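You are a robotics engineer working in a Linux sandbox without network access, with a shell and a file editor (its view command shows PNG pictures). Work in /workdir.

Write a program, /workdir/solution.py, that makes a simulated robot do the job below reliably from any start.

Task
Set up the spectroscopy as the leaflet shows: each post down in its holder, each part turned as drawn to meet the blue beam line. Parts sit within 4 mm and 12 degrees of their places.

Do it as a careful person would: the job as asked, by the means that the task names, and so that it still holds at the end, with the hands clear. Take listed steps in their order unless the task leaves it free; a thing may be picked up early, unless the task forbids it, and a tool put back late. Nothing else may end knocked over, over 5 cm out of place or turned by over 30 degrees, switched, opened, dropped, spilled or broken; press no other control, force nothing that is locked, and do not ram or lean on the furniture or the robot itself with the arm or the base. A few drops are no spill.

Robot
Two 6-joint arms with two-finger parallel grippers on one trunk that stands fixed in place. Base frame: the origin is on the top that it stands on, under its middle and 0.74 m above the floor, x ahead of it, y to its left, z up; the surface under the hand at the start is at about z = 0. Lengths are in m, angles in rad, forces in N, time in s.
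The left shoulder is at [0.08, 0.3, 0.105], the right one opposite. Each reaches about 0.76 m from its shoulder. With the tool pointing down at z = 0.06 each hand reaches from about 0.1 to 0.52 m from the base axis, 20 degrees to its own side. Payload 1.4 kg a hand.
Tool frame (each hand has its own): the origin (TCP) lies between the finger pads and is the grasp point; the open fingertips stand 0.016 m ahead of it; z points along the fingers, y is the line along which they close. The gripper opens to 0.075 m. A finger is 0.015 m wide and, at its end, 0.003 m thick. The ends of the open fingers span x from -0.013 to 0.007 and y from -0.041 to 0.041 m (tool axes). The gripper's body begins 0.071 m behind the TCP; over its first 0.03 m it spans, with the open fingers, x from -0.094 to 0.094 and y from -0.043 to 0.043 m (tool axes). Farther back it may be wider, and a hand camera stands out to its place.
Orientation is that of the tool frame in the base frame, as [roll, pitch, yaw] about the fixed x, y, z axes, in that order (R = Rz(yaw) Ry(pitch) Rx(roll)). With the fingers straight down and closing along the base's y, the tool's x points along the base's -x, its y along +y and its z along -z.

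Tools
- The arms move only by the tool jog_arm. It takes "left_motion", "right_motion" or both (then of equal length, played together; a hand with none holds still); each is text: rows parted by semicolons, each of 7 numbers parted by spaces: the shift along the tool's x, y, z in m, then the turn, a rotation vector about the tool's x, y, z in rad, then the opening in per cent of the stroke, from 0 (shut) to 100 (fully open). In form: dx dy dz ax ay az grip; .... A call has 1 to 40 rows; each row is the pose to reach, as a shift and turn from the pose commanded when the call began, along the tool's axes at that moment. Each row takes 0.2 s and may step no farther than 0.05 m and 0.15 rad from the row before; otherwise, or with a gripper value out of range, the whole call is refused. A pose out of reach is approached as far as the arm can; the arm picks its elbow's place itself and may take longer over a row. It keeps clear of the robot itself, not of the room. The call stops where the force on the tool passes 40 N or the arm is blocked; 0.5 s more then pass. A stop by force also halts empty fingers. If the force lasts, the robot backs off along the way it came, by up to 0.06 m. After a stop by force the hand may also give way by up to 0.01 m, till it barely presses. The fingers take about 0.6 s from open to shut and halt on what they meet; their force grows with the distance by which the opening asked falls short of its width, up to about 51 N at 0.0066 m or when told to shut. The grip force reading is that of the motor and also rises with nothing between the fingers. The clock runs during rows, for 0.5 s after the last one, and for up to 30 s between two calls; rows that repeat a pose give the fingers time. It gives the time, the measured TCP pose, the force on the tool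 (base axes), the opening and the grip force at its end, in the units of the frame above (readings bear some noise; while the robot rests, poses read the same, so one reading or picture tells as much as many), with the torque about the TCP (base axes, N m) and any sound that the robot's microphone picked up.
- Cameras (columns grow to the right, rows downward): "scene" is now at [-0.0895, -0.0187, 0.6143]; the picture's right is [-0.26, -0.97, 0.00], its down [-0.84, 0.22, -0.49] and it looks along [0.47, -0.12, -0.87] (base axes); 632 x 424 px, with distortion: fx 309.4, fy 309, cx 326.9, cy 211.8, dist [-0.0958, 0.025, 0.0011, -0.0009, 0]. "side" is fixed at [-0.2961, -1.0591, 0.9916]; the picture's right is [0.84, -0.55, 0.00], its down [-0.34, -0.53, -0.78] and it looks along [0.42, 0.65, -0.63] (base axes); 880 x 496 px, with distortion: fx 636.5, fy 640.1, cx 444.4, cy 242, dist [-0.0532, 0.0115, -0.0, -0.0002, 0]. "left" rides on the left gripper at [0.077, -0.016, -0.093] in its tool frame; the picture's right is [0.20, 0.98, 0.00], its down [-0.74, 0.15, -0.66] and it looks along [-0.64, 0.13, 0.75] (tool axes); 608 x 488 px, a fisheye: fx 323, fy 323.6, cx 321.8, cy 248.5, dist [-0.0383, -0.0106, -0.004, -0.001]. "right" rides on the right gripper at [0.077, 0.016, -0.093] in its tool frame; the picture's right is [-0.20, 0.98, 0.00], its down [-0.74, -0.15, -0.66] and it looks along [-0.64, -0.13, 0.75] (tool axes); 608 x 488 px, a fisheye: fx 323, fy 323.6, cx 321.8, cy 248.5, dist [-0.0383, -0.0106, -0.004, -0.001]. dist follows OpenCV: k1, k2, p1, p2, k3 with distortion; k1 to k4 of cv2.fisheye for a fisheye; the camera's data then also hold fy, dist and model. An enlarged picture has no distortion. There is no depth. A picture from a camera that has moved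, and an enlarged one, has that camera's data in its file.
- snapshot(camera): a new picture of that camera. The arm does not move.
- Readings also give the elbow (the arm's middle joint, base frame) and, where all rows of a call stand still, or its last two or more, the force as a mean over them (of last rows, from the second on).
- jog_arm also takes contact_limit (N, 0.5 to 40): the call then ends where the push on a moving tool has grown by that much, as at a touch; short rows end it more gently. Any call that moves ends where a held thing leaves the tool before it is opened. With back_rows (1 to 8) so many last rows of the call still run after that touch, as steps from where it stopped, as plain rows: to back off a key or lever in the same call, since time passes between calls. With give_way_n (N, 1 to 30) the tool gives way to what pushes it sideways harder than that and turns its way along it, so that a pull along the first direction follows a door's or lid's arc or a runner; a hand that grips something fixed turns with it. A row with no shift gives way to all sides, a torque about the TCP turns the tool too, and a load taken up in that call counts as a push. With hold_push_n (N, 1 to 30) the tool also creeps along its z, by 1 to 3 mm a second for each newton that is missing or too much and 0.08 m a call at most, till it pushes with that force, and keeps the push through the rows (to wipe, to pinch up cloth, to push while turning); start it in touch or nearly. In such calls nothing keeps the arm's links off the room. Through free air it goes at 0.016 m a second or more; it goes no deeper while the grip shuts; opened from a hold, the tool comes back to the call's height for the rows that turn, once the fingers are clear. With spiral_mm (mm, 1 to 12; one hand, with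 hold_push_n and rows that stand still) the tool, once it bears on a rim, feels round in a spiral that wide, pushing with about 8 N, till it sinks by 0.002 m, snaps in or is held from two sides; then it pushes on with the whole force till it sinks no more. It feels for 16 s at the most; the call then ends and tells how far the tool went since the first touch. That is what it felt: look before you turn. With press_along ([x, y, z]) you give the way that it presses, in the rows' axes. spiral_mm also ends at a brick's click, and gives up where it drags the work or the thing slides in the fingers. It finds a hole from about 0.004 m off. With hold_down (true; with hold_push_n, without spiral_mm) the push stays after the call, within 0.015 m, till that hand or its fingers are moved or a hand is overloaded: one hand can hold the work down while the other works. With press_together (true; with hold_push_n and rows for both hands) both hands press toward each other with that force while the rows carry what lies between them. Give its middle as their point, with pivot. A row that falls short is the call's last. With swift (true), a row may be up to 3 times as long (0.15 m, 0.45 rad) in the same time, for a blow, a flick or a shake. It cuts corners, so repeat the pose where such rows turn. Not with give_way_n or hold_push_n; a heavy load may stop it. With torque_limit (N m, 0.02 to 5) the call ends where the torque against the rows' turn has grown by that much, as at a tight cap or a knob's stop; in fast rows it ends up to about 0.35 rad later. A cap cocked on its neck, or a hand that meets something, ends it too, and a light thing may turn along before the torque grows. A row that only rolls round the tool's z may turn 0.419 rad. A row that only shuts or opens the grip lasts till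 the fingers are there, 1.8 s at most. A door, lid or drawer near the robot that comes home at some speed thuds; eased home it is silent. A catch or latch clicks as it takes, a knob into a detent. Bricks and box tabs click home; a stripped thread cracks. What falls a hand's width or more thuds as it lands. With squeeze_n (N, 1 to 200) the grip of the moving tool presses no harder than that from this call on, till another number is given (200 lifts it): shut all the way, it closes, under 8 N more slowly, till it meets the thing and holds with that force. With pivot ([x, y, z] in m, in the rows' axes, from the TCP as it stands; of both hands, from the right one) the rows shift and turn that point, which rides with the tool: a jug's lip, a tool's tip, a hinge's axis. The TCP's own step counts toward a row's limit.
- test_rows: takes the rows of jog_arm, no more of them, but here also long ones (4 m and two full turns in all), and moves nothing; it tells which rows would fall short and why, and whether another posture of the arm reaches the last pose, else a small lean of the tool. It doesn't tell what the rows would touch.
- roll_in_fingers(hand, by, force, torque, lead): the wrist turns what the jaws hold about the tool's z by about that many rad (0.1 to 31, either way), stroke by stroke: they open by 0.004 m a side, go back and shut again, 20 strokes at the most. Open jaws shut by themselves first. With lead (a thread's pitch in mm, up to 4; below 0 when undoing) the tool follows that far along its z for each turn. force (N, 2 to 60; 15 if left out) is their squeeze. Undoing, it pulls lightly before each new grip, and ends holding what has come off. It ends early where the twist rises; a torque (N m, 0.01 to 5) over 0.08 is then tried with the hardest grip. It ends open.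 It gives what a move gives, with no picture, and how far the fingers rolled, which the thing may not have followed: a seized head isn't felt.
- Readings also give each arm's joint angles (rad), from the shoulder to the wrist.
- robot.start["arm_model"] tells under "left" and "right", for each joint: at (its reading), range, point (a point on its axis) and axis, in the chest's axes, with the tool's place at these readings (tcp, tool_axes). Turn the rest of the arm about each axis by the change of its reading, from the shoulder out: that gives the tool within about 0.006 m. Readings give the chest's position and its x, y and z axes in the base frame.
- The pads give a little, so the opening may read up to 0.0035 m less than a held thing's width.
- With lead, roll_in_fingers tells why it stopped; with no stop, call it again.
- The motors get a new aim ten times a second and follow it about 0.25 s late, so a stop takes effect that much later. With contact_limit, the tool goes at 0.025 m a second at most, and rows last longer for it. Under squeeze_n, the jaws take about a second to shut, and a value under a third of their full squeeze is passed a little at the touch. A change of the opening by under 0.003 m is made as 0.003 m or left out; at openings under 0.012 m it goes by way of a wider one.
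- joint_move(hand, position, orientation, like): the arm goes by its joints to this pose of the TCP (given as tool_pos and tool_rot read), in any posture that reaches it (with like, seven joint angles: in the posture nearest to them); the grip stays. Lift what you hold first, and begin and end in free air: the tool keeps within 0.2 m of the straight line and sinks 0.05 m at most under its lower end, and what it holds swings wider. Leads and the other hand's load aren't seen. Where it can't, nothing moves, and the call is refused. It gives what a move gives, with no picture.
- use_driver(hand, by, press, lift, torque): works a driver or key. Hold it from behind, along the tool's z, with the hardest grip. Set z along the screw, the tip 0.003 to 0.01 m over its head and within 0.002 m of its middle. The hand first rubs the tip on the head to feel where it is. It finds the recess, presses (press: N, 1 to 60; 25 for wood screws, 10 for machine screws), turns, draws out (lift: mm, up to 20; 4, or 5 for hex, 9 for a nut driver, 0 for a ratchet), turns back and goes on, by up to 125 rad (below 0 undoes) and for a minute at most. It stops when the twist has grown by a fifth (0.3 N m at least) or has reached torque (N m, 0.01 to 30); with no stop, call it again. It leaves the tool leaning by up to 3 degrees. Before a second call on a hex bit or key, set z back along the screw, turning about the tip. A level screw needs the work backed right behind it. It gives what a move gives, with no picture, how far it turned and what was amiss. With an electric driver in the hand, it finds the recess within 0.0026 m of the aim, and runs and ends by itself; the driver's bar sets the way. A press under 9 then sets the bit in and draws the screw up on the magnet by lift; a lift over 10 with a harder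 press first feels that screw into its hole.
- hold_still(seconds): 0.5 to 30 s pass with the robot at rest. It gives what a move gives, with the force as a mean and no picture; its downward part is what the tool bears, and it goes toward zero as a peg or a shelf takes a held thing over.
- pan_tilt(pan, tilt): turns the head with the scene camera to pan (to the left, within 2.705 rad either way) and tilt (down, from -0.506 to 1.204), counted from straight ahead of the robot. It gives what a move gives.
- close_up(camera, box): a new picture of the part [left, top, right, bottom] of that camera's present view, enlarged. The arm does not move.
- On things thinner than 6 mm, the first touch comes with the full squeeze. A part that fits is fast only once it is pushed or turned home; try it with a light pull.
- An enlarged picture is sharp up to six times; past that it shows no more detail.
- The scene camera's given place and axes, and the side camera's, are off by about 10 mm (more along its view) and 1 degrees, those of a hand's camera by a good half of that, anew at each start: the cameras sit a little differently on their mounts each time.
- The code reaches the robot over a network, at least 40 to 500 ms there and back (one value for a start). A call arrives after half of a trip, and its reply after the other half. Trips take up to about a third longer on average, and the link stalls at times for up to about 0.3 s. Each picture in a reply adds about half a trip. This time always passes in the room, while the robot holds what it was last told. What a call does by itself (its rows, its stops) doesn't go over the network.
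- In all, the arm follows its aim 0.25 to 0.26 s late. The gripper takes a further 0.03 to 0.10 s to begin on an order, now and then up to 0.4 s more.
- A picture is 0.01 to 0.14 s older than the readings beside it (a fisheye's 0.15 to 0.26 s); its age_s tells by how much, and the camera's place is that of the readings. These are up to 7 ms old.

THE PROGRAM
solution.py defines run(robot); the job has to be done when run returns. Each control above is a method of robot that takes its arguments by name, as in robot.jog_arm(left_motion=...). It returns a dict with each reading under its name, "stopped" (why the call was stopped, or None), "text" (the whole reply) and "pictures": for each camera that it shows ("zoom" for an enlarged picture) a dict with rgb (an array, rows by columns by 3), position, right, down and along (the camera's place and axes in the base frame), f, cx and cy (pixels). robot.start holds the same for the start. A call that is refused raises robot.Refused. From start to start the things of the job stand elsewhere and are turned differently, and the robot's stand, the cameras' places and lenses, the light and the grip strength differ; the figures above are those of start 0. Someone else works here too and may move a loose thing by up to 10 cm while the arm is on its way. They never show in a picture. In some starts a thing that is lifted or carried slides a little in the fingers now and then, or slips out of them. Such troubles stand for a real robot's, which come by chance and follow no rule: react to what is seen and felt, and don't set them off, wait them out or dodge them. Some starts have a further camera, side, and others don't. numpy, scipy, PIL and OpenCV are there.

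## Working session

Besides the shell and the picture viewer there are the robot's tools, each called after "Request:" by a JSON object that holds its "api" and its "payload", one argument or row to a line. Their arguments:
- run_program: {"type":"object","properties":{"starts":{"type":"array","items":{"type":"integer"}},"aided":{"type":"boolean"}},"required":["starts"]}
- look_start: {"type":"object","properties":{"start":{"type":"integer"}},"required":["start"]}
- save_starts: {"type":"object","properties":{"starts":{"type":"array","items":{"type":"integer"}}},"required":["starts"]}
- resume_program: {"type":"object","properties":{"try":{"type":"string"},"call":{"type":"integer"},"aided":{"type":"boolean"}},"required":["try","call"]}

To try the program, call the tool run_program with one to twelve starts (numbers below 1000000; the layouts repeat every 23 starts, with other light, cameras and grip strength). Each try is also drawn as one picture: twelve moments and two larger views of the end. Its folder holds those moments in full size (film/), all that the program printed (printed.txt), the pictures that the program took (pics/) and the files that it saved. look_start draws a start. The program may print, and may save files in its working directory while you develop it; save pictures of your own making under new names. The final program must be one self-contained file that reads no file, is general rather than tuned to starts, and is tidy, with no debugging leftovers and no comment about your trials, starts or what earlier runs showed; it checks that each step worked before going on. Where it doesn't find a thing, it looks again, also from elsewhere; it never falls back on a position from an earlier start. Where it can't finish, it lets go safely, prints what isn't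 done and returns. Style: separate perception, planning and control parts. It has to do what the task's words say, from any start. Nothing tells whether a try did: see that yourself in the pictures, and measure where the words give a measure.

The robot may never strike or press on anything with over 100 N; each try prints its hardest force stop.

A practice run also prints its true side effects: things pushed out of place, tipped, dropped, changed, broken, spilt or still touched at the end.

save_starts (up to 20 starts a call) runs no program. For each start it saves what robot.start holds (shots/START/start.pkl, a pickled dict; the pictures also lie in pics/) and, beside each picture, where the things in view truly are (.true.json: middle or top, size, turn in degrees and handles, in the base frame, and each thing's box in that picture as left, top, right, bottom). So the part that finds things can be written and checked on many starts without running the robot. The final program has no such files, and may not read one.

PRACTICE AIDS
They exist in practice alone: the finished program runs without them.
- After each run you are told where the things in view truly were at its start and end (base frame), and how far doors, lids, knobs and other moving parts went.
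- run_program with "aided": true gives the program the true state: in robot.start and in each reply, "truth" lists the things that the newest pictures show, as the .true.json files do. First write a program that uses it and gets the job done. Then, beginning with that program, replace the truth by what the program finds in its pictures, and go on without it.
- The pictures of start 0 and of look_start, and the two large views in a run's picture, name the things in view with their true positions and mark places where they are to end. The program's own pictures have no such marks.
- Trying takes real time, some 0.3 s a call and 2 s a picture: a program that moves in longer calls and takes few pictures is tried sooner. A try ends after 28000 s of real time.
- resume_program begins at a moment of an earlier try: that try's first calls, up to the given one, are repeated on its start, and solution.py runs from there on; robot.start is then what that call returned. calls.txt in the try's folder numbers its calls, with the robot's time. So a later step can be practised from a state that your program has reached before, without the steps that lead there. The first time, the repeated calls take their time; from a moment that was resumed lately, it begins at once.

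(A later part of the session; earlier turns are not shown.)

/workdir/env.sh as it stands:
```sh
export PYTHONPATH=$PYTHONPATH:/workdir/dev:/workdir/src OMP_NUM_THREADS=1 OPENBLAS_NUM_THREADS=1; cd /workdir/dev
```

Request:
{"api": "run_program", "payload": {
  "starts": [72,74,78,79,80,81,94,114]
}}

```text
start 72: the program ran to its end; ended at 1478 s after 855 calls; force stops 0; side effects: none; picture: runs/023_start72/film.png
truly, at the start (base frame, m): spectroscopy breadboard middle [0.258, -0.031, 0.028], turned -6.0 degrees; cell cradle middle [0.172, 0.367, 0.036], turned -36.0 degrees; red mirror middle [0.379, 0.365, 0.022], turned 34.0 degrees; cube table middle [0.293, 0.381, 0.035], turned -61.0 degrees; red mirror middle [0.53, -0.429, 0.022], turned 168.0 degrees; green detector middle [0.29, -0.22, 0.053], turned 104.0 degrees; blue collimator middle [0.174, 0.22, 0.046], turned -40.0 degrees; gold waveplate middle [0.476, 0.109, 0.048], turned -93.0 degrees; black iris middle [0.478, -0.114, 0.051], turned -149.0 degrees; red mirror middle [0.512, -0.332, 0.022], turned 58.0 degrees; polarising cube middle [0.44, -0.455, 0.01], turned -107.0 degrees; vapour cell middle [0.201, -0.367, 0.013], turned 31.0 degrees; heater jacket middle [0.401, -0.219, 0.016], turned -3.0 degrees; optics stand middle [0.408, -0.317, 0.013], turned -90.0 degrees; optics stand middle [0.375, 0.235, 0.013], turned -90.0 degrees; cell rest middle [0.29, -0.325, 0.007], turned -90.0 degrees
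truly, at the end (base frame, m): spectroscopy breadboard middle [0.258, -0.031, 0.028], turned -6.0 degrees; cell cradle middle [0.223, 0.045, 0.061], turned -5.0 degrees; red mirror middle [0.133, 0.055, 0.074], turned 85.0 degrees; cube table middle [0.307, 0.037, 0.061], turned -98.0 degrees; red mirror middle [0.372, -0.135, 0.074], turned -141.0 degrees; green detector middle [0.3, -0.033, 0.078], turned 174.0 degrees; blue collimator middle [0.132, -0.09, 0.072], turned 84.0 degrees; gold waveplate middle [0.212, -0.099, 0.074], turned -95.0 degrees; black iris middle [0.288, -0.106, 0.076], turned -96.0 degrees; red mirror middle [0.392, 0.048, 0.074], turned -50.0 degrees; polarising cube middle [0.307, 0.037, 0.101], turned -8.0 degrees; vapour cell middle [0.224, 0.045, 0.102], turned 175.0 degrees; heater jacket middle [0.224, 0.045, 0.103], turned -5.0 degrees; optics stand middle [0.375, 0.235, 0.013], turned -90.0 degrees
All parts are set up.

start 74: the program ran to its end; ended at 1257 s after 685 calls; force stops 0; side effects: none; picture: runs/023_start74/film.png
truly, at the start (base frame, m): spectroscopy breadboard middle [0.282, 0.063, 0.028], turned -171.0 degrees; cell cradle middle [0.455, 0.335, 0.04], turned -90.0 degrees; red mirror middle [0.238, 0.454, 0.022], turned -36.0 degrees; cube table middle [0.416, 0.443, 0.035], turned 9.0 degrees; red mirror middle [0.209, -0.324, 0.022], turned 164.0 degrees; green detector middle [0.348, -0.39, 0.053], turned -130.0 degrees; blue collimator middle [0.523, 0.369, 0.046], turned 77.0 degrees; gold waveplate middle [0.226, 0.282, 0.048], turned 21.0 degrees; black iris middle [0.333, -0.111, 0.051], turned -165.0 degrees; red mirror middle [0.544, -0.218, 0.022], turned 99.0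 degrees; polarising cube middle [0.204, -0.145, 0.01], turned 109.0 degrees; vapour cell middle [0.255, -0.208, 0.02], turned -88.0 degrees; heater jacket middle [0.265, -0.441, 0.016], turned 68.0 degrees; optics stand middle [0.375, 0.335, 0.013], turned -90.0 degrees; optics stand middle [0.408, -0.217, 0.013], turned -90.0 degrees; cell rest middle [0.255, -0.208, 0.007], turned -88.0 degrees
truly, at the end (base frame, m): spectroscopy breadboard middle [0.282, 0.063, 0.028], turned -171.0 degrees; cell cradle middle [0.334, -0.002, 0.061], turned -170.0 degrees; red mirror middle [0.425, 0.012, 0.074], turned -81.0 degrees; cube table middle [0.251, -0.015, 0.061], turned -82.0 degrees; red mirror middle [0.173, -0.048, 0.074], turned 144.0 degrees; green detector middle [0.24, 0.054, 0.078], turned 9.0 degrees; blue collimator middle [0.388, 0.153, 0.072], turned -81.0 degrees; gold waveplate middle [0.308, 0.14, 0.074], turned -81.0 degrees; black iris middle [0.233, 0.128, 0.076], turned 99.0 degrees; red mirror middle [0.144, 0.134, 0.074], turned 54.0 degrees; polarising cube middle [0.252, -0.015, 0.101], turned -172.0 degrees; vapour cell middle [0.334, -0.001, 0.102], turned -171.0 degrees; heater jacket middle [0.334, -0.001, 0.103], turned 9.0 degrees
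the breadboard is not seen where it was
All parts are set up.

start 78: the program ran to its end; ended at 1567 s after 910 calls; force stops 0; side effects: none; picture: runs/023_start78/film.png
truly, at the start (base frame, m): spectroscopy breadboard middle [0.294, -0.148, 0.028], turned -81.0 degrees; cell cradle middle [0.6, 0.131, 0.036], turned -17.0 degrees; red mirror middle [0.419, 0.235, 0.022], turned 142.0 degrees; cube table middle [0.252, 0.262, 0.035], turned -32.0 degrees; red mirror middle [0.087, -0.462, 0.022], turned 50.0 degrees; green detector middle [0.335, -0.608, 0.053], turned -16.0 degrees; blue collimator middle [0.184, 0.23, 0.046], turned 143.0 degrees; gold waveplate middle [0.464, 0.001, 0.048], turned 56.0 degrees; black iris middle [0.341, -0.423, 0.051], turned -169.0 degrees; red mirror middle [0.421, -0.517, 0.022], turned 157.0 degrees; polarising cube middle [0.469, -0.219, 0.01], turned -54.0 degrees; vapour cell middle [0.555, -0.439, 0.013], turned 115.0 degrees; heater jacket middle [0.201, -0.402, 0.016], turned -121.0 degrees; optics stand middle [0.375, 0.135, 0.013], turned -90.0 degrees; cell rest middle [0.29, -0.425, 0.007], turned -90.0 degrees; optics stand middle [0.408, -0.417, 0.013], turned -90.0 degrees
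truly, at the end (base frame, m): spectroscopy breadboard middle [0.294, -0.148, 0.028], turned -81.0 degrees; cell cradle middle [0.358, -0.095, 0.061], turned -82.0 degrees; red mirror middle [0.343, -0.005, 0.074], turned 10.0 degrees; cube table middle [0.371, -0.178, 0.061], turned 9.0 degrees; red mirror middle [0.404, -0.257, 0.074], turned -126.0 degrees; green detector middle [0.303, -0.189, 0.078], turned 100.0 degrees; blue collimator middle [0.204, -0.042, 0.072], turned 5.0 degrees; gold waveplate middle [0.216, -0.122, 0.074], turned 9.0 degrees; black iris middle [0.229, -0.197, 0.076], turned -171.0 degrees; red mirror middle [0.222, -0.286, 0.074], turned 145.0 degrees; polarising cube middle [0.371, -0.178, 0.101], turned -81.0 degrees; vapour cell middle [0.358, -0.095, 0.102], turned -82.0 degrees; heater jacket middle [0.358, -0.095, 0.103], turned -82.0 degrees
the cradle is not where it was
the cradle lies differently than planned for
there is no room for the fingers at the cube
the cube lies differently than planned for
the cube is not where it was
All parts are set up.

start 79: the program ran to its end; ended at 1655 s after 820 calls; force stops 0; side effects: none; picture: runs/023_start79/film.png
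truly, at the start (base frame, m): spectroscopy breadboard middle [0.249, 0.089, 0.028], turned -169.0 degrees; cell cradle middle [0.455, 0.335, 0.04], turned -90.0 degrees; red mirror middle [0.201, 0.327, 0.022], turned 86.0 degrees; cube table middle [0.539, 0.433, 0.035], turned 120.0 degrees; red mirror middle [0.16, -0.158, 0.022], turned 8.0 degrees; green detector middle [0.475, -0.333, 0.053], turned -2.0 degrees; blue collimator middle [0.376, 0.492, 0.046], turned 169.0 degrees; gold waveplate middle [0.295, 0.29, 0.052], turned -90.0 degrees; black iris middle [0.388, -0.093, 0.051], turned -4.0 degrees; red mirror middle [0.327, -0.138, 0.022], turned -135.0 degrees; polarising cube middle [0.141, -0.242, 0.01], turned -140.0 degrees; vapour cell middle [0.353, -0.455, 0.013], turned -25.0 degrees; heater jacket middle [0.295, -0.321, 0.016], turned -73.0 degrees; optics stand middle [0.375, 0.335, 0.013], turned -90.0 degrees; optics stand middle [0.408, -0.217, 0.013], turned -90.0 degrees; cell rest middle [0.29, -0.225, 0.007], turned -90.0 degrees
truly, at the end (base frame, m): spectroscopy breadboard middle [0.249, 0.089, 0.028], turned -169.0 degrees; cell cradle middle [0.304, 0.026, 0.061], turned 12.0 degrees; red mirror middle [0.145, -0.025, 0.074], turned 147.0 degrees; cube table middle [0.222, 0.01, 0.061], turned 101.0 degrees; red mirror middle [0.394, 0.044, 0.074], turned -78.0 degrees; green detector middle [0.208, 0.078, 0.078], turned 11.0 degrees; blue collimator middle [0.352, 0.183, 0.072], turned -79.0 degrees; gold waveplate middle [0.272, 0.167, 0.074], turned 101.0 degrees; black iris middle [0.198, 0.152, 0.076], turned -79.0 degrees; red mirror middle [0.109, 0.155, 0.074], turned 57.0 degrees; polarising cube middle [0.221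, 0.01, 0.101], turned 11.0 degrees; vapour cell middle [0.305, 0.026, 0.102], turned 12.0 degrees; heater jacket middle [0.305, 0.026, 0.103], turned 12.0 degrees; optics stand middle [0.375, 0.335, 0.013], turned -90.0 degrees
the breadboard is not seen where it was
All parts are set up.

start 80: the program ran to its end; ended at 1484 s after 766 calls; force stops 0; side effects: none; picture: runs/023_start80/film.png
truly, at the start (base frame, m): spectroscopy breadboard middle [0.296, -0.033, 0.028], turned -3.0 degrees; cell cradle middle [0.168, 0.238, 0.036], turned 36.0 degrees; red mirror middle [0.189, 0.35, 0.022], turned 169.0 degrees; cube table middle [0.397, 0.347, 0.035], turned 166.0 degrees; red mirror middle [0.19, -0.241, 0.022], turned 103.0 degrees; green detector middle [0.476, -0.196, 0.053], turned 58.0 degrees; blue collimator middle [0.571, 0.272, 0.046], turned -67.0 degrees; gold waveplate middle [0.332, 0.13, 0.048], turned 179.0 degrees; black iris middle [0.174, -0.327, 0.051], turned 173.0 degrees; red mirror middle [0.197, -0.46, 0.022], turned 4.0 degrees; polarising cube middle [0.534, -0.433, 0.01], turned -9.0 degrees; vapour cell middle [0.36, -0.563, 0.013], turned 96.0 degrees; heater jacket middle [0.366, -0.431, 0.016], turned -15.0 degrees; optics stand middle [0.375, 0.235, 0.013], turned -90.0 degrees; cell rest middle [0.29, -0.325, 0.007], turned -90.0 degrees; optics stand middle [0.408, -0.317, 0.013], turned -90.0 degrees
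truly, at the end (base frame, m): spectroscopy breadboard middle [0.296, -0.033, 0.028], turned -3.0 degrees; cell cradle middle [0.168, 0.238, 0.036], turned 36.0 degrees; red mirror middle [0.416, -0.132, 0.074], turned -138.0 degrees; cube table middle [0.342, 0.037, 0.061], turned 87.0 degrees; red mirror middle [0.426, 0.052, 0.074], turned -48.0 degrees; green detector middle [0.338, -0.033, 0.078], turned 177.0 degrees; blue collimator middle [0.173, -0.098, 0.072], turned 87.0 degrees; gold waveplate middle [0.254, -0.103, 0.074], turned -93.0 degrees; black iris middle [0.33, -0.107, 0.076], turned -93.0 degrees; red mirror middle [0.167, 0.046, 0.074], turned 86.0 degrees; polarising cube middle [0.342, 0.037, 0.101], turned -3.0 degrees; vapour cell middle [0.36, -0.563, 0.013], turned 96.0 degrees; heater jacket middle [0.366, -0.431, 0.016], turned -15.0 degrees; cell rest middle [0.29, -0.325, 0.007], turned -90.0 degrees; optics stand middle [0.408, -0.317, 0.013], turned -90.0 degrees
/workdir/src/plan.py:197: RuntimeWarning: invalid value encountered in scalar multiply
  if total + rest * (not target.place.final) < limit and total < chains.get(target, (np.inf,))[0]:
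the arm can't follow the line
Not done: cradle, cell, jacket

start 81: the program ran to its end; ended at 1252 s after 750 calls; force stops 0; side effects: none; picture: runs/023_start81/film.png
truly, at the start (base frame, m): spectroscopy breadboard middle [0.33, -0.04, 0.028], turned -90.0 degrees; cell cradle middle [0.513, 0.311, 0.036], turned 105.0 degrees; red mirror middle [0.095, 0.111, 0.022], turned 160.0 degrees; cube table middle [0.254, 0.366, 0.035], turned 159.0 degrees; red mirror middle [0.48, -0.178, 0.026], turned 159.0 degrees; green detector middle [0.198, -0.468, 0.053], turned 169.0 degrees; blue collimator middle [0.269, 0.166, 0.046], turned -37.0 degrees; gold waveplate middle [0.171, 0.217, 0.048], turned 15.0 degrees; black iris middle [0.501, -0.314, 0.051], turned 90.0 degrees; red mirror middle [0.458, -0.454, 0.022], turned 154.0 degrees; polarising cube middle [0.596, -0.337, 0.01], turned 106.0 degrees; vapour cell middle [0.113, -0.128, 0.013], turned 47.0 degrees; heater jacket middle [0.334, -0.462, 0.016], turned 128.0 degrees; optics stand middle [0.375, 0.235, 0.013], turned -90.0 degrees; cell rest middle [0.29, -0.325, 0.007], turned -90.0 degrees; optics stand middle [0.408, -0.317, 0.013], turned -90.0 degrees
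truly, at the end (base frame, m): spectroscopy breadboard middle [0.33, -0.04, 0.028], turned -90.0 degrees; cell cradle middle [0.402, 0.002, 0.061], turned 90.0 degrees; red mirror middle [0.402, 0.093, 0.074], turned 0.0 degrees; cube table middle [0.402, -0.082, 0.061], turned 89.0 degrees; red mirror middle [0.238, -0.165, 0.074], turned 136.0 degrees; green detector middle [0.332, -0.082, 0.078], turned 90.0 degrees; blue collimator middle [0.258, 0.079, 0.072], turned 0.0 degrees; gold waveplate middle [0.258, -0.002, 0.074], turned 0.0 degrees; black iris middle [0.258, -0.078, 0.076], turned -180.0 degrees; red mirror middle [0.422, -0.165, 0.074], turned -135.0 degrees; polarising cube middle [0.402, -0.082, 0.101], turned 89.0 degrees; vapour cell middle [0.403, 0.002, 0.102], turned 90.0 degrees; heater jacket middle [0.403, 0.002, 0.103], turned -90.0 degrees; optics stand middle [0.375, 0.235, 0.013], turned -90.0 degrees; cell rest middle [0.29, -0.325, 0.007], turned -90.0 degrees; optics stand middle [0.408, -0.317, 0.013], turned -90.0 degrees
the cradle is not where it was
All parts are set up.

start 94: the program ran to its end; ended at 1014 s after 601 calls; force stops 0; side effects: none; picture: runs/023_start94/film.png
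truly, at the start (base frame, m): spectroscopy breadboard middle [0.249, 0.017, 0.028], turned -13.0 degrees; cell cradle middle [0.388, 0.346, 0.036], turned -170.0 degrees; red mirror middle [0.277, 0.239, 0.041], turned 149.0 degrees; cube table middle [0.557, 0.27, 0.035], turned 131.0 degrees; red mirror middle [0.347, -0.137, 0.023], turned -58.0 degrees; green detector middle [0.265, -0.385, 0.053], turned 117.0 degrees; blue collimator middle [0.466, 0.121, 0.046], turned 153.0 degrees; gold waveplate middle [0.313, 0.416, 0.048], turned 58.0 degrees; black iris middle [0.521, -0.265, 0.051], turned 54.0 degrees; red mirror middle [0.534, -0.429, 0.022], turned 112.0 degrees; polarising cube middle [0.454, -0.099, 0.01], turned -177.0 degrees; vapour cell middle [0.18, -0.248, 0.013], turned 54.0 degrees; heater jacket middle [0.534, -0.325, 0.016], turned 15.0 degrees; optics stand middle [0.383, 0.267, 0.013], turned -82.0 degrees; optics stand middle [0.408, -0.267, 0.013], turned -90.0 degrees; cell rest middle [0.29, -0.275, 0.007], turned -90.0 degrees
truly, at the end (base frame, m): spectroscopy breadboard middle [0.249, 0.017, 0.028], turned -13.0 degrees; cell cradle middle [0.225, 0.097, 0.061], turned -103.0 degrees; red mirror middle [0.136, 0.118, 0.074], turned 76.0 degrees; cube table middle [0.306, 0.078, 0.061], turned 77.0 degrees; red mirror middle [0.391, 0.079, 0.074], turned -58.0 degrees; green detector middle [0.291, 0.01, 0.078], turned 167.0 degrees; blue collimator middle [0.117, -0.026, 0.072], turned 77.0 degrees; gold waveplate middle [0.196, -0.044, 0.074], turned -103.0 degrees; black iris middle [0.27, -0.061, 0.076], turned 77.0 degrees; red mirror middle [0.35, -0.101, 0.074], turned -148.0 degrees; polarising cube middle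 [0.306, 0.078, 0.101], turned 167.0 degrees; vapour cell middle [0.18, -0.248, 0.013], turned 54.0 degrees; heater jacket middle [0.534, -0.325, 0.016], turned 15.0 degrees; cell rest middle [0.29, -0.275, 0.007], turned -90.0 degrees; optics stand middle [0.408, -0.267, 0.013], turned -90.0 degrees
the cradle is not where it was
the cradle lies differently than planned for
Not done: cradle, cell, jacket

start 114: the program ran to its end; ended at 2438 s after 1324 calls; force stops 0; side effects: none; picture: runs/023_start114/film.png
truly, at the start (base frame, m): spectroscopy breadboard middle [0.257, 0.019, 0.028], turned 1.0 degrees; cell cradle middle [0.304, 0.379, 0.036], turned 44.0 degrees; red mirror middle [0.167, 0.221, 0.022], turned 149.0 degrees; cube table middle [0.37, 0.19, 0.039], turned -90.0 degrees; red mirror middle [0.571, -0.39, 0.022], turned 111.0 degrees; green detector middle [0.147, -0.227, 0.053], turned -15.0 degrees; blue collimator middle [0.398, 0.389, 0.046], turned 174.0 degrees; gold waveplate middle [0.386, 0.334, 0.048], turned -26.0 degrees; black iris middle [0.101, -0.174, 0.051], turned -102.0 degrees; red mirror middle [0.41, -0.167, 0.022], turned -173.0 degrees; polarising cube middle [0.543, -0.311, 0.01], turned -104.0 degrees; vapour cell middle [0.234, -0.41, 0.013], turned 175.0 degrees; heater jacket middle [0.363, -0.436, 0.016], turned -22.0 degrees; optics stand middle [0.375, 0.235, 0.013], turned -90.0 degrees; cell rest middle [0.29, -0.325, 0.007], turned -90.0 degrees; optics stand middle [0.408, -0.317, 0.013], turned -90.0 degrees
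truly, at the end (base frame, m): spectroscopy breadboard middle [0.257, 0.019, 0.028], turned 1.0 degrees; cell cradle middle [0.214, 0.091, 0.061], turned 3.0 degrees; red mirror middle [0.123, 0.09, 0.074], turned 91.0 degrees; cube table middle [0.298, 0.091, 0.061], turned -2.0 degrees; red mirror middle [0.383, -0.072, 0.074], turned -134.0 degrees; green detector middle [0.299, 0.022, 0.078], turned -180.0 degrees; blue collimator middle [0.138, -0.054, 0.072], turned 90.0 degrees; gold waveplate middle [0.219, -0.053, 0.074], turned -89.0 degrees; black iris middle [0.295, -0.053, 0.076], turned -89.0 degrees; red mirror middle [0.38, 0.112, 0.074], turned -44.0 degrees; polarising cube middle [0.298, 0.092, 0.101], turned 178.0 degrees; vapour cell middle [0.214, 0.092, 0.102], turned 2.0 degrees; heater jacket middle [0.214, 0.092, 0.103], turned -178.0 degrees; cell rest middle [0.29, -0.325, 0.007], turned -90.0 degrees; optics stand middle [0.408, -0.317, 0.013], turned -90.0 degrees; optics stand middle [0.375, 0.235, 0.013], turned -90.0 degrees
the cube table slipped out of the fingers
the cube did not go in
the cube did not go in
the cube did not go in
All parts are set up.
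```

```bash
cd /workdir; cat dev/lg.sh; W=220 dev/lg.sh 023_start80 "PLAN cradle" 14; echo; W=220 dev/lg.sh 023_start94 "PLAN cradle" 40
```

```text
#!/bin/bash
# lg.sh run from-pattern lines : log without moves
grep -v " mv \|cand\|calshot\|dots\|registered\|holders" /workdir/runs/$1/log.txt | grep -A ${3:-30} -m1 "$2" | cut -c1-${W:-150}
[ 338  292] PLAN cradle inf 
[ 338  292] PLAN cube table 3.5 L w32/48/48 lean 14/15 goal
[ 345  304]   update cube table 0.68 sight 1.00 [-0.2 -0.2  0.1] [ 0.3 -0.1  0.1] at [398.8 350.7  34.7] v007_cubetable
[ 348  307]   update cube table 0.65 sight 1.00 [-0.  -0.1  0.1] [-0.   0.1 -0.1] at [398.8 350.6  34.8] v008_cubetable
[ 353  313]  closed cube table width 31.3 of 32.0 [-0.3 -0.9  1.2] [0.  0.1 0.1]
[ 357  316]   inhand 0.52 0.52 [-0.2  0.5 -0.9] [-0.7 -0.1 -0. ] v009_held
[ 366  324]   inhand 0.38 0.38 [ 0.1 -0.2 -0.1] [ 0.2 -0.2  0.4] v010_held
[ 371  327]   inhand 0.38 0.38 [-0.  0. -0.] [-0.1 -0.1 -0. ] v011_held
[ 381  337]  down to 22.7 [-0.7 -0.4 24.6] [-0.1 -0.2 -0.2] F [ 1.2 -0.4 -0.1]
[ 385  340]  down to -2.5 [ 0.2 -0.9  6.4] [-0.7 -0.7 -0. ] F [-1.2  1.8 -0.9]
[ 387  342]  down to -5.5 [ 0.6 -0.9  1.5] [-0.5 -0.5  0.1] F [-0.5  0.   0. ]
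[ 392  348]   update cube table 0.55 sight 0.83 [ 0.  -0.3  1.5] [ 0.2 -0.1  0.4] at [342.7  38.5  62.2] v012_cubetable
[ 394  348] PLAN back mirror 15.0 R w50/66/66 lean 30/60 H3, L~ w50/66/66 lean 15/15 goal
[ 404  363]   update mirror 0.52 sight 0.98 [ 1.2  0.  -1.6] [-0.9  0.3  0. ] at [ 191.3 -242.8   21.1] v013_mirror
[ 407  366]   update mirror 0.52 sight 0.99 [0.3 0.  0. ] [-0.3  0.   0. ] at [ 191.6 -242.8   21.1] v014_mirror

[ 284  232] PLAN cradle 3.0 L w36/52/52 lean 0/0 goal
[ 293  244]   update cradle 0.14 sight 1.00 [ 1.4  5.  -4. ] [ 0.4 -0.  -1.4] at [392.2 351.8  31.4] v007_cradle
[ 293  244] PRINT the cradle is not where it was
[ 337  284] world 3 1 []
[ 337  284]      cube table [558.9 268.9  35. ] [-0. -0.  1.] 41
[ 337  284]      detector [ 267.  -387.7   52.4] [-0.  0.  1.] -63
[ 337  284]      waveplate [315.  416.4  47.5] [-0.  0.  1.] 57
[ 337  284]      collimator [468.8 119.6  45.5] [-0. -0.  1.] -27
[ 337  284]      jacket [ 537.4 -327.5   14.9] [-0. -0.  1.] 15
[ 337  284]      iris [ 523.5 -267.3   50.3] [0. 0. 1.] 53
[ 337  284]      cube [ 456.3 -100.2   10.1] [-0. -0.  1.] 3
[ 337  284]      cell [ 179.7 -249.2   12.4] [-0. -0.  1.] 54
[ 337  284]      mirror [ 346.1 -140.1   25.2] [-0.9 -0.3  0.3] 124
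[ 337  284]      mirror [ 534.8 -434.    22.7] [ 1. -0. -0.] -56
[ 337  284]      mirror [138.  115.5  76. ] [0. 0. 1.] -104
[ 337  284]      cradle [490.9 439.8  24.5] [-0.8  0.   0.6] -119
[ 337  284] PLAN cradle 6.2 L w36/52/52 lean 11/45 H1, L~ w36/52/52 lean 0/0 goal
[ 342  291]   update cradle 0.45 sight 1.00 [0. 0. 0.] [ 0.1 -0.1 -0.1] at [490.9 439.8  24.5] v008_cradle
[ 345  294]   update cradle 0.55 sight 1.00 [0. 0. 0.] [ 0.  -0.1 -0. ] at [490.9 439.8  24.5] v009_cradle
[ 350  300]  closed cradle width 35.5 of 36.0 [-0.  -1.3 -0.6] [ 0.  -0.1  0. ]
[ 355  303]   inhand 0.49 0.49 [ 0.3  0.1 -0.5] [ 0.4  0.  -0. ] v010_held
[ 364  311]   inhand 0.47 0.47 [-0.1 -0.1  0.1] [ 0.4  0.2 -0.1] v011_held
[ 369  313]   inhand 0.46 0.46 [-0.  0.  0.] [-0. -0.  0.] v012_held
[ 373  316]  down to 22.7 [-1.6 -1.2 30.1] [-0.7  0.7  0.4] F [-0.8  3.1  2.9]
[ 377  319]   inhand 0.47 0.47 [ 0. -0. -0.] [0. 0. 0.] v013_held
[ 383  324]  down to 22.7 [-1.3 -0.9 30.3] [-0.9 -0.2  0. ] F [-0.3  5.   4.2]
[ 388  327]   inhand 0.46 0.46 [-0.  0.  0.] [-0. -0. -0.] v014_held
[ 394  332]  down to 22.7 [ 3.4 -3.9 31.7] [-1.7 -0.7  0.1] F [0.3 0.8 3.2]
[ 399  335]   inhand 0.49 0.49 [ 0. -0. -0.] [0.  0.1 0. ] v015_held
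[ 402  338]  down to 22.7 [-1.  -2.6 31. ] [-0.8  0.1  0.3] F [0.4 3.1 4.6]
[ 407  340]   inhand 0.48 0.48 [-0.  0. -0.] [-0.  -0.1 -0. ] v016_held
[ 414  345]  down to 22.7 [ 2.7 -3.4 31.5] [-1.9 -0.6 -0. ] F [-1.3  0.   2.3]
[ 418  348]   inhand 0.49 0.49 [-0.1 -0.   0.1] [-0. -0.  0.] v017_held
[ 427  356]  down to 22.7 [ 2.4 -5.9 31.7] [-1.8 -0.5 -0.2] F [-0.1  1.   2.1]
[ 431  358]   inhand 0.48 0.48 [ 0.  0. -0.] [-0. -0.  0.] v018_held
[ 441  368]  down to 22.7 [-0.7  0.3 24.3] [-0.3 -0.1  0. ] F [-0.7 -1.  -1.6]
[ 446  371]  down to -2.5 [-0.6 -0.2  1.6] [-0.3 -0.1  0.3] F [0.4 1.1 1.7]
[ 452  377]   update cradle 0.47 sight 1.00 [-0.5  0.   1.7] [-0.1  0.1  0.3] at [224.4  95.7  62.8] v019_cradle
[ 452  377] PLAN cradle 2.3 L~ w36/52/52 lean 0/0 goal
[ 460  387]   update cradle 0.37 sight 1.00 [-53.5  37.5 -10.4] [  96.  -151.1    6.9] at [170.9 133.2  52.4] v020_cradle
[ 460  387] PRINT the cradle lies differently than planned for
```

```bash
cd /workdir; cat src/plan.py
```

```text
from space import *
#--
# ======================================================================
# Planning, part 2: grasps, and the transfers that take a part to its place
# ======================================================================

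BACK = 38 * MM
TIGHT = 2.5 * MM
TRANSFER_COST = 3.0
# How much wider than a part the fingers open, and where on their pads they take it, each with its cost.
SLACKS = ((16 * MM, 0.0), (8 * MM, 1.0))
PAD_POINTS = ((PAD, 0.0), (np.array([-0.5, 0, 11]) * MM, 0.9), (np.array([0.5, 0, 14.5]) * MM, 3.0))


class Grasp:
    """A pose of the tool in a part's frame. The part's own shape leaves the fingers so much slack."""

    def __init__(self, tool, width, slack, cost):
        self.tool, self.width, self.slack, self.cost = tool, width, slack, cost


@lru_cache(maxsize=None)
def grasps_of(kind):
    """Every way, in steps of 15 degrees, to bring the fingers to one of a kind's grips."""
    grasps, shape, camera = [], kind.shape, pose((0.077, 0, -0.094))

    def is_clear(tool, balls):
        centres = apply(tool, balls[:, :3])
        near = np.all(np.abs(centres - shape.middle) < shape.high - shape.middle + 1.2 * balls[:, 3:] + MM, axis=1)
        return not near.any() or (shape.distances(centres[near]) - 1.2 * balls[near, 3]).min() > MM

    def is_flat(point, axis, width, along):
        faces = point - 6 * MM * along + np.outer(SIGNS, axis) * width / 2
        return shape.depths(faces).min(1).max() < 0.7 * MM

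    for point, axis, width, cost in kind.grips:
        shut = hand_balls(width + 3 * MM, camera)
        sweeps = [np.concatenate([hand_balls(width + slack * share, camera) - (0, 0, back, 0) for share in (0.6, 1)
                                  for back in (0, 7 * MM, 15 * MM, 25 * MM, BACK)]) for slack, _ in SLACKS]
        first = unit(np.cross(axis, X if abs(axis[0]) < 0.9 else Y))
        for closing, along in ((s * axis, turn(axis * k * np.pi / 12) @ first) for s in SIGNS for k in range(24)):
            axes = np.c_[np.cross(closing, along), closing, along]
            for pad, surcharge in PAD_POINTS[:2 + is_flat(point, axis, width, along)]:
                tool = pose(point - axes @ pad, axes)
                if (along[2] < 0.3 or not kind.has_post or not kind.stands) and is_clear(tool, shut):
                    slack = next((slack for (slack, _), sweep in zip(SLACKS, sweeps) if is_clear(tool, sweep)), None)
                    grasps += [Grasp(tool, width, slack, cost + surcharge)] if slack else []
    return grasps


class Place:
    """A pose in which a part may be left: in a holder (by number), on carriers, or loose."""

    def __init__(self, where, cost=0.0, holder=None, carriers=(), final=False):
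        self.pose, self.cost, self.holder, self.carriers, self.final = where, cost, holder, carriers, final
        self.lift = 41 * MM if holder is not None else 30 * MM


class Rating:
    """What each grasp costs each arm at a place: to hold the part there (0), and to lift it too (1).

    Till an entry is checked for room, its cost is the least that it could be."""

    def __init__(self, place, count):
        self.place, self.costs = place, np.full((2, 2, count), np.inf)
        self.q, self.openings = np.zeros((3, 2, count, 6), np.float32), np.zeros((2, count))
        self.checked, self.batch = np.zeros((2, count), bool), 8


class Transfer:
    """One grasp of one arm takes a part from place to place, or swings it round in its holder."""

    def __init__(self, arm, grasp, source, target, openings, cost=0.0, swing=None):
        self.arm, self.grasp, self.source, self.target = arm, grasp, source, target
        self.openings, self.cost, self.swing = openings, cost, swing


def holder_of(world, part):
    """Number of the holder that a part's post is in, or None."""
    local = inverse(world.board) @ part.pose
    distances = np.linalg.norm(HOLDERS - local[:2, 3], axis=1)
    inside = distances.min() < 5 * MM and local[2, 2] > 0.98 and local[2, 3] < HOLDER_TOP - 5 * MM
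    return int(distances.argmin()) if part.kind.has_post and inside else None


def in_holder(world, number, yaw):
    return world.board @ pose((*HOLDERS[number], HOLDER_FLOOR), turn(Z * yaw))


class Planner:
    """Finds the cheapest chain of transfers that brings one part to one of its goals.

    Shunned are tool poses (arm, pose, cost) at which something went wrong before. Ignored things count as absent."""

    def __init__(self, world, arms, space_of, part, shunned, ignored=()):
        self.world, self.arms, self.space_of, self.part = world, arms, space_of, part
        self.shunned, self.ignored, self.grasps = shunned, [part, *ignored], list(grasps_of(part.kind))
        self.bearer = next((arm for arm in arms if arm.held is part), None)
        if self.bearer:
            self.grasps.append(Grasp(inverse(self.bearer.hold), self.bearer.grasp.width, self.bearer.grasp.slack, 0.0))
        self.tools, self.widths, self.slacks, self.own_costs = (
            np.array([getattr(grasp, name) for grasp in self.grasps]) for name in ("tool", "width", "slack", "cost"))
        self.start = self.rate(Place(part.pose, holder=None if self.bearer else holder_of(world, part),
                                     carriers=world.under(part)))
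        self.riders = [rider for rider in world.riders(part) if rider not in ignored]
        if self.riders:
            self.start.costs[1] = np.inf
        if self.bearer:
            self.start.costs[:], self.start.checked[:] = np.inf, True
            self.start.costs[1, arms.index(self.bearer), -1] = 0

    def rate(self, place):
        """Rates the grasps at a place by reach, by lean and by how flatly the camera looks."""
        rating, tools = Rating(place, len(self.grasps)), place.pose @ self.tools
        tips = np.array([(x, y, 15.5, 0) for x in (-5.3, 6.6) for y in (-1, 1)]) * MM
        heights = [moved_balls(tools, balls)[..., 2] - balls[:, 3] for balls in (tips, HAND_CORNERS)]
        floor = BOARD_TOP if place.holder is not None else 0.0
        numbers = np.flatnonzero((heights[0].min(1) - np.abs(tools[:, 2, 1]) * self.widths / 2 > floor)
                                 & (heights[1].min(1) > floor) & (tools[:, 2, 2] < -0.07))
        tools = tools[numbers]
        for side, arm in enumerate(self.arms):
            q, margins = arm.model.solve(np.array([tools, tools @ pose(-Z * BACK), pose(Z * place.lift) @ tools]))
            margins = np.minimum.accumulate(np.where(np.abs(q - q[0]).max(2) < 0.8, margins, -1))[1:]
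            cost = (np.arccos(-tools[:, 2, 2].clip(-1, 1)) / 0.9) ** 2 + self.own_costs[numbers] / 2
            cost += 1.2 * ramp(tools[:, 2, :3] @ unit(arm.model.camera[:3, 3] - PAD), 0.65, 0.25)
            for tool, surcharge in ((tool, surcharge) for other, tool, surcharge in self.shunned if other is arm):
                apart = np.linalg.norm((tools - tool)[:, :3] / (0.6, 0.6, 0.6, 0.03), axis=(1, 2))
                cost = cost + surcharge * np.exp(-apart ** 2)
            rating.q[:, side, numbers] = q
            rating.costs[:, side, numbers] = np.where(margins > 0.03, cost + 1.5 * ramp(margins, 0.15, 0.03), np.inf)
        return rating

    def check(self, rating, side, order):
        """Adds the cost of lacking room and sight to a batch of an arm's grasps, taken in this order."""
        numbers = order[~rating.checked[side, order] & np.isfinite(rating.costs[0, side, order])][:rating.batch]
        rating.checked[side, numbers], rating.batch = True, min(2 * rating.batch, 128)
        arm, place = self.arms[side], rating.place
        space, least = self.space_of(arm, self.ignored, place.carriers), np.full((2, len(numbers)), np.inf)
        for slack, surcharge in SLACKS:
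            openings = np.minimum(self.widths[numbers] + slack, STROKE)
            worth = (self.slacks[numbers] >= slack) & (least[1] > surcharge + 0.5)
            for opening in np.unique(openings[worth]):
                some = np.flatnonzero(worth & (openings == opening))
                q = rating.q[:, side, numbers[some]].reshape(-1, 6).astype(float)
                room, own = np.minimum.accumulate(space.gaps(q, opening)[:2].reshape(2, 3, -1), axis=1)[:, 1:]
                costs = 5 * ramp(room, 15 * MM, TIGHT) ** 2 + 5 * ramp(own, 30 * MM, 0) ** 2 + surcharge
                costs[(room < TIGHT) | (own < 0)] = np.inf
                better = (costs[1] < least[1, some]) | (np.isinf(least[1, some]) & (costs[0] < least[0, some]))
                least[:, some[better]], rating.openings[side, numbers[some[better]]] = costs[:, better], opening
        lens, tools = arm.model.camera[:3, 3], place.pose @ self.tools[numbers]
        sight = np.array([(*(lens + share * (PAD - lens)), (4 + 10 * share) * MM) for share in (0.25, 0.4, 0.55, 0.7)])
        least += 4 * ramp(space.room(moved_balls(tools, sight)), 0, -10 * MM)
        if place.holder is not None or place.final:
            cameras = arm.model.tool(rating.q[2, side, numbers].astype(float)) @ arm.model.camera
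            sights = apply(self.world.board, DOTS) - cameras[:, None, :3, 3]
            dots = ((unit(sights) @ cameras[:, :3, 2:3])[..., 0] > 0.8).sum(1)
            least += 2 * ramp(dots, 25, 5)
        rating.costs[:, side, numbers] += least

    def cost_of_picking(self):
        while True:
            costs = self.start.costs[1]
            side, number = np.unravel_index(np.argmin(costs), costs.shape)
            if self.start.checked[side, number] or np.isinf(costs[side, number]):
                return costs[side, number]
            self.check(self.start, side, np.argsort(costs[side], kind="stable"))

    def links(self, source, ratings):
        """The best transfer from a rated place to each of the others: (target, cost, costs, ratings passed, swing)."""
        for target in ratings:
            yield target, source.costs[1] + target.costs[1], [source, target], None
        ring = [rating for rating in ratings if rating.place.holder == source.place.holder is not None]
        for sign in SIGNS:
            swings = [(sign * (heading(r.place.pose) - heading(source.place.pose)) + 0.01) % (2 * np.pi) - 0.01
                      for r in ring]
            passed, last_swing, worst = [source], 0.0, source.costs[0]
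            for swing, target in sorted(zip(swings, ring), key=lambda pair: pair[0]):
                if swing - last_swing > 0.6:
                    break
                steady = np.abs(target.q[0] - passed[-1].q[0]).max(2) < 1.0
                worst = np.where(steady, np.maximum(worst, target.costs[0]), np.inf)
                passed, last_swing = passed + [target], swing
                yield target, source.costs[0] + worst + 0.2 * swing - 1.0, passed, sign * swing

    def shortest(self, ratings, limit):
        """Cost and links of the cheapest chain by the ratings as they stand."""
        chains, done = {self.start: (0.0, [])}, set()
        rest = TRANSFER_COST - 1 + min(rating.costs[0].min() for rating in ratings if rating.place.final)
        while len(done) < len(chains):
            source = min((r for r in chains if r not in done), key=lambda r: chains[r][0] + rest * (not r.place.final))
            cost, chain = chains[source]
            if source.place.final:
                return cost, chain
            done.add(source)
            for target, costs, passed, swing in self.links(source, ratings):
                total = cost + TRANSFER_COST + costs.min() + target.place.cost
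                if total + rest * (not target.place.final) < limit and total < chains.get(target, (np.inf,))[0]:
                    chains[target] = (total, chain + [(costs, passed, swing)])
        return np.inf, []

    def cheapest(self, ratings, limit=60.0):
        """Checks the room along the cheapest chain till one holds. Gives its cost and its transfers."""
        while True:
            cost, chain = self.shortest(ratings, limit)
            transfers, sure = [], True
            for costs, passed, swing in chain:
                side, number = np.unravel_index(np.argmin(costs), costs.shape)
                for rating in passed:
                    if not rating.checked[side, number]:
                        self.check(rating, side, np.argsort(costs[side], kind="stable"))
                        sure = False
                ends = passed[0], passed[-1]
                transfers.append(Transfer(self.arms[side], self.grasps[number], *(end.place for end in ends),
                                          [end.openings[side, number] for end in ends], costs[side, number], swing))
            if sure:
                return cost, transfers

    def is_free(self, place, margin):
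        points, holder = apply(place.pose, self.part.shape.hull_points), place.holder
        passed = [self.world.plate, *self.ignored, *self.riders, *place.carriers]
        return all(thing.shape.distances(apply(inverse(thing.pose), points)).min() > margin
                   for thing in self.world.things(but=passed + ([] if holder is None else [self.world.holders[holder]]))
                   if np.linalg.norm(thing.centre - points[0]) < thing.shape.radius + 0.15)

    def holder_places(self, number, yaws, cost):
        places = [Place(in_holder(self.world, number, yaw), cost, number) for yaw in yaws]
        return [place for place in places if self.is_free(place, 3 * MM)]

    def table_spots(self):
        """Free spots of the table, among the things that are known to stand on it."""
        things, kind = self.world.things(but=[self.part]), self.part.kind
        hull = ConvexHull([thing.centre[:2] for thing in things + [self.part]] + self.world.trodden).equations
        spots, chosen = grid_over(((0.15, 0.55), (-0.6, 0.6)), 0.02), []
        spots = spots[(spots[:, :2] @ hull[:, :2].T + hull[:, 2]).max(1) < 0]
        room = np.min([thing.shape.distances(apply(inverse(thing.pose), spots + Z * z)) for thing in things
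                       for z in (0.02, 0.07)], axis=0)
        room = np.minimum(room - kind.shape.radius, 0.05)
        for wish in [self.part.centre] + [(x, y * s, 0) for x, y in ((0.25, 0.05), (0.35, 0.35)) for s in SIGNS]:
            apart = np.min([np.linalg.norm(spots - other, axis=1) for other in chosen + [Z]], axis=0)
            chosen.append(spots[np.argmax(room - 0.15 * np.linalg.norm(spots - wish, axis=1) - (apart < 0.08))])
        return chosen

    def table_places(self):
        """Places on the table, with the part lying as it does or, by a quarter turn at most, nearer to its usual way."""
        shape, kind, up = self.part.shape, self.part.kind, self.part.pose[2, :3]
        rests = [rest @ twin[:3, :3] for rest in kind.usual_rests + kind.other_rests for twin in kind.symmetries]
        steady = [rest for rest in rests if not kind.has_post or rest[2, 2] < 0.9]
        present = max(steady, key=lambda rest: rest[2] @ up)
        usual = kind.usual_rests[0] if not kind.has_post or not kind.stands else present
        between = max(steady, key=lambda rest: min(rest[2] @ up, rest[2] @ usual[2]))
        chosen = [usual] if kind.name == "cell" and abs(up[0]) < 0.5 else [present, between, usual]
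        chosen = [rest for k, rest in enumerate(chosen) if all(rest[2] @ other[2] < 0.99 for other in chosen[:k])]
        poses = [pose(spot - rotation @ shape.middle * (1, 1, 0) - Z * lowest(shape, pose(rotation=rotation)), rotation)
                 for spot in self.table_spots() for rotation in (spin @ rest for rest in chosen for spin in spins(8))]
        places = [Place(where, 6.0 if kind.has_post and up[2] > 0.9 else 1.5) for where in poses]
        return [place for place in places if self.is_free(place, 10 * MM) and PLATE.distances(
            apply(inverse(self.world.board) @ place.pose, shape.hull_points) * (1, 1, 0) + Z * 0.015).min() > 5 * MM]

    def spare_places(self, barred=None):
        """Places to leave the part in for a while: empty holders other than the barred one, and the table."""
        taken = [barred] + [holder_of(self.world, part) for part in self.world.parts if not part.held]
        numbers = [number for number in range(len(HOLDERS)) if number not in taken and self.part.kind.has_post]
        return [place for number in numbers
                for place in self.holder_places(number, np.arange(6) * np.pi / 3, 1.0)] + self.table_places()

    def leave(self, places):
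        """Transfers that bring the part to any one of the places."""
        ratings = [self.rate(Place(p.pose, p.cost, p.holder, p.carriers, final=True)) for p in places]
        transfers = self.cheapest(ratings)[1] if places else []
        for transfer in transfers:
            transfer.target = next(place for place in places if place.pose is transfer.target.pose)
        return transfers

    def plan(self, goals, thorough):
        """Cost and transfers to one of the goals, by way of other places only where that pays."""
        if not self.is_free(goals[0], MM):
            return np.inf, []
        ratings, own = [self.rate(goal) for goal in goals], goals[0].holder
        best = self.cheapest(ratings)
        if own is not None and (best[0] > TRANSFER_COST + 5 or self.start.place.holder == own):
            yaw = heading(inverse(self.world.board) @ goals[0].pose)
            yaws = [yaw + k * np.pi / 6 for k in range(12) if k % (12 // self.part.kind.fold)]
            ratings += [self.rate(place) for place in self.holder_places(own, yaws, 0.0)]
            best = self.cheapest(ratings)
        if thorough and best[0] > 2 * TRANSFER_COST + 6 and np.isfinite(self.start.costs[1]).any():
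            ratings += [self.rate(place) for place in self.spare_places(own)]
            best = self.cheapest(ratings, min(best[0] + 0.01, 60.0))
        return best
```

```bash
cd /workdir; W=220 dev/lg.sh 023_start94 "lies differently" 12; . env.sh; python vm.py 023_start94:7,8,19,20; cat vm.py; cat tracer.py
```

```text
[ 460  387] PRINT the cradle lies differently than planned for
[ 461  387] PLAN cradle inf 
[ 461  387] PLAN cube table 5.5 L w32/48/48 lean 30/30 goal
[ 467  395]   update cube table 0.61 sight 1.00 [0. 0. 0.] [ 0.6 -0.9 -0.2] at [558.9 268.9  35. ] v021_cubetable
[ 470  398]   update cube table 0.58 sight 1.00 [0. 0. 0.] [ 0.   0.1 -0.2] at [558.9 268.9  35. ] v022_cubetable
[ 475  406]  closed cube table width 31.3 of 32.0 [ 0.  -0.6 -0.1] [-0.   0.  -0.1]
[ 481  409]   inhand 0.37 0.37 [-0.1  0.5  0. ] [-0.9 -0.4  0.3] v023_held
[ 489  415]   inhand 0.36 0.36 [ 0.4 -0.2 -0.4] [0.2 0.1 0.2] v024_held
[ 494  418]   inhand 0.34 0.34 [-0.1  0.   0.1] [ 0.1  0.  -0.1] v025_held
[ 504  427]  down to 22.7 [-0.2 -0.1 24.7] [-0.2 -0.1 -0. ] F [ 0.5 -0.1 -1.3]
[ 508  431]  down to -2.5 [-0.4 -0.4  2.1] [-0.5 -0.   0.2] F [0.9 0.7 0.5]
[ 514  436]   update cube table 0.38 sight 0.80 [-0.1 -0.3  1.9] [ 0.  -0.1  0.8] at [306.6  76.4  62.6] v026_cubetable
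[ 515  436] PLAN back mirror 12.0 R w8/24/24 lean 28/45 H5, L w44/60/60 lean 15/15 goal
"""python vm.py run:n run:n ... crops from several runs"""
from vw import *
import os
ims=[]
for a in sys.argv[1:]:
    r,ns=a.split(':')
    for n in map(int,ns.split(',')):
        v,t,e=loadv(r,n); ims.append(crop(v,[(KINDS[k].shape,w) for k,w in t],size=int(os.environ.get('SIZE',320)),pad=float(os.environ.get('PAD',1.4)),gain=float(os.environ.get('GAIN',1.3)),text='%s %d'%(r[-7:],n)))
mont(ims,'/workdir/pics/a.png',min(4,len(ims)))
"""dev logging behind the trace() hook; the log goes to log.txt in the run's folder"""
import time,pickle,os
from job import *
np.set_printoptions(precision=1,suppress=True,linewidth=200)
T0=time.time(); F=open('log.txt','w'); N=[0]; CLOCK=[0]; MOVES=[]; ST=[0]
def log(*a): print('[%4.0f %4.0f]'%(time.time()-T0,CLOCK[0]),*a,file=F,flush=True)
def e6(e): return '%s %s'%(e[:3]*1e3,np.degrees(e[3:]))
def packed(view): p=view.__dict__; return {k:(cv2.imencode('.png',p[k])[1] if k=='rgb' else p[k]) for k in('rgb','size','focal','centre','lens','dist','stated','pose')}
def shot(view,things,tag,extra=None):
    N[0]+=1; name='v%03d_%s'%(N[0],tag.replace(' ',''))
    p=view.__dict__; pickle.dump(({k:(cv2.imencode('.png',p[k])[1] if k=='rgb' else p[k]) for k in('rgb','size','focal','centre','lens','dist','stated','pose')},[(k,w) for k,w in things],extra),open(name+'.pkl','wb')); return name
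def dump_world(s,name):
    W=s.world; pickle.dump(dict(board=W.board,stands=[(STANDS.index(t.shape),t.pose) for t in W.stands],leaflet=[t.pose for t in W.leaflet],parts=[(p.kind.name,p.pose) for p in W.parts],models=[(a.model.errors,a.model.camera) for a in s.arms]),open(name,'wb'))
def describe(t):
    T=t.target; return '%s%s w%d/%d/%d lean %d/%d %s'%(t.arm.side[0].upper(),'~' if t.swing is not None else '',t.grasp.width*1e3,t.openings[0]*1e3,t.openings[1]*1e3,*(np.degrees(np.arccos(-(p.pose@t.grasp.tool)[2,2])) for p in(t.source,T)),'goal' if T.final else 'H%d'%T.holder if T.holder is not None else 'table')
def hook(tag,*a):
    if tag=='move':
        arm,path,leads,r=a; start=arm.aim; pressing=False; arm.force=np.array(r[arm.side+'_force']); CLOCK[0]=r.get('time',0); want=arm.chain.forward(path[-1]); e=pose_error(arm.chain.forward(arm.q),want,np.zeros(3))
        MOVES.append((arm.side,start,arm.lead,np.array(path),np.array(leads),arm.q.copy(),arm.held is not None,arm.force,arm.width))
        bad=r['stopped'] or 'out of reach' in r['text']
        log('   mv',arm.side[0],len(path),'d %.1f'%(gap(arm.chain.forward(start),want)[0]*1e3),'err',e6(e),'F',arm.force,'w %.1f'%(arm.width*1e3),'P' if pressing else '',('!! %s | %s'%(r['stopped'],[l for l in r['text'].split('\n') if 'reach' in l or 'stop' in l.lower()])) if bad else '',[l for l in r['text'].split('\n') if 'sound' in l.lower() or 'heard' in l] or '')
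    elif tag=='cand': log('  cand',a[0],a[1],'%.2f %.2f w%.1f'%a[2:5],a[5].centre*1e3)
    elif tag=='fixture': log('  fixture %.2f'%a[0],None if a[1] is None else a[1][:2,3]*1e3)
    elif tag=='calshot': log('  calshot %.2f'%a[0])
    elif tag=='calibrated':
        m=a[0].model; log('calibrated',a[0].side,m.errors*1e3,(m.camera-m.stated_camera)[:3,3]*1e3)
        log('    res',np.array([np.linalg.norm(pose_error(m.tool(q)@m.camera,c,p)[:3]) for q,c,p in m.sightings])*1e3)
    elif tag=='world':
        s=a[0]
        if not os.path.exists('standpoints.pkl'): pickle.dump([([packed(v) for v in vs],[b if not isinstance(b,Thing) else (1 if b.shape is FINGERS[1] else -1,b.pose) for b in bs]) for vs,bs in a[1]],open('standpoints.pkl','wb'))
        dump_world(s,'world%d.pkl'%N[0]); log('world',len(s.world.stands),len(s.world.leaflet),[(k.name,c) for k,c in missing_kinds(s.world)])
        for p in s.world.parts: log('    ',p.kind.name,p.centre*1e3,p.pose[2,:3],round(np.degrees(heading(p.pose))))
    elif tag=='dots': arm,cam,point=a; log('  dots',e6(pose_error(cam,arm.tool@arm.model.camera,apply(inverse(cam),point))))
    elif tag=='update':
        v,p,g,sc,ins=a; log('  update',p.kind.name,'%.2f sight %.2f'%(sc,ins),e6(pose_error(g.pose,p.pose,p.shape.middle)),'at',g.centre*1e3,shot(v,[(p.kind.name,g.pose)],p.kind.name))
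    elif tag=='closed': arm,p,g,t=a; log(' closed',p.kind.name,'width %.1f of %.1f'%(arm.width*1e3,g.width*1e3),e6(pose_error(arm.tool,t,PAD)))
    elif tag=='steady': ST[0]=a[0]
    elif tag=='inhand':
        arm,v,w,f,sc=a; log('  inhand %.2f %.2f'%(ST[0],sc)+' SLID'*f,e6(pose_error(inverse(arm.tool)@w,arm.hold,arm.held.shape.middle)),shot(v,[(arm.held.kind.name,w)],'held',(arm.tool,arm.width,arm.hold)))
    elif tag=='down': log(' down to %.1f'%(a[1]*1e3),e6(a[2]),'F',a[0].force)
    elif tag=='plan':
        log('PLAN',a[0],'%.1f'%a[1][0],', '.join(map(describe,a[1][2])))
    elif tag=='permits':
        if 'short' in a[0]: log('   refused',a[0][a[0].index('('):][:90])
    elif tag=='route':
        if a[1]>.001 or a[0]>16: log('   route',a[0],'lack %.1f'%(a[1]*1e3))
    elif tag=='registered':
        if np.abs(a[0][:3,3]).max()>0: log('  registered',a[0][:3,3]*1e3,a[1])
    elif tag=='holders': log('  holders',a[0],np.round(a[1]*100).astype(int))
    elif tag=='review': log('  review',a[0].kind.name,'%.2f w%.1f'%a[2:4],e6(pose_error(a[1].pose,a[0].pose,a[0].shape.middle)))
    elif tag=='error': import traceback; log('ERROR',traceback.format_exc())
    else: log(tag,*a)
HOOK[0]=hook
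def finish(): import resource; log('RSS',resource.getrusage(0).ru_maxrss//1024,'CPU',round(time.process_time())); pickle.dump(MOVES,open('moves.pkl','wb'))
```

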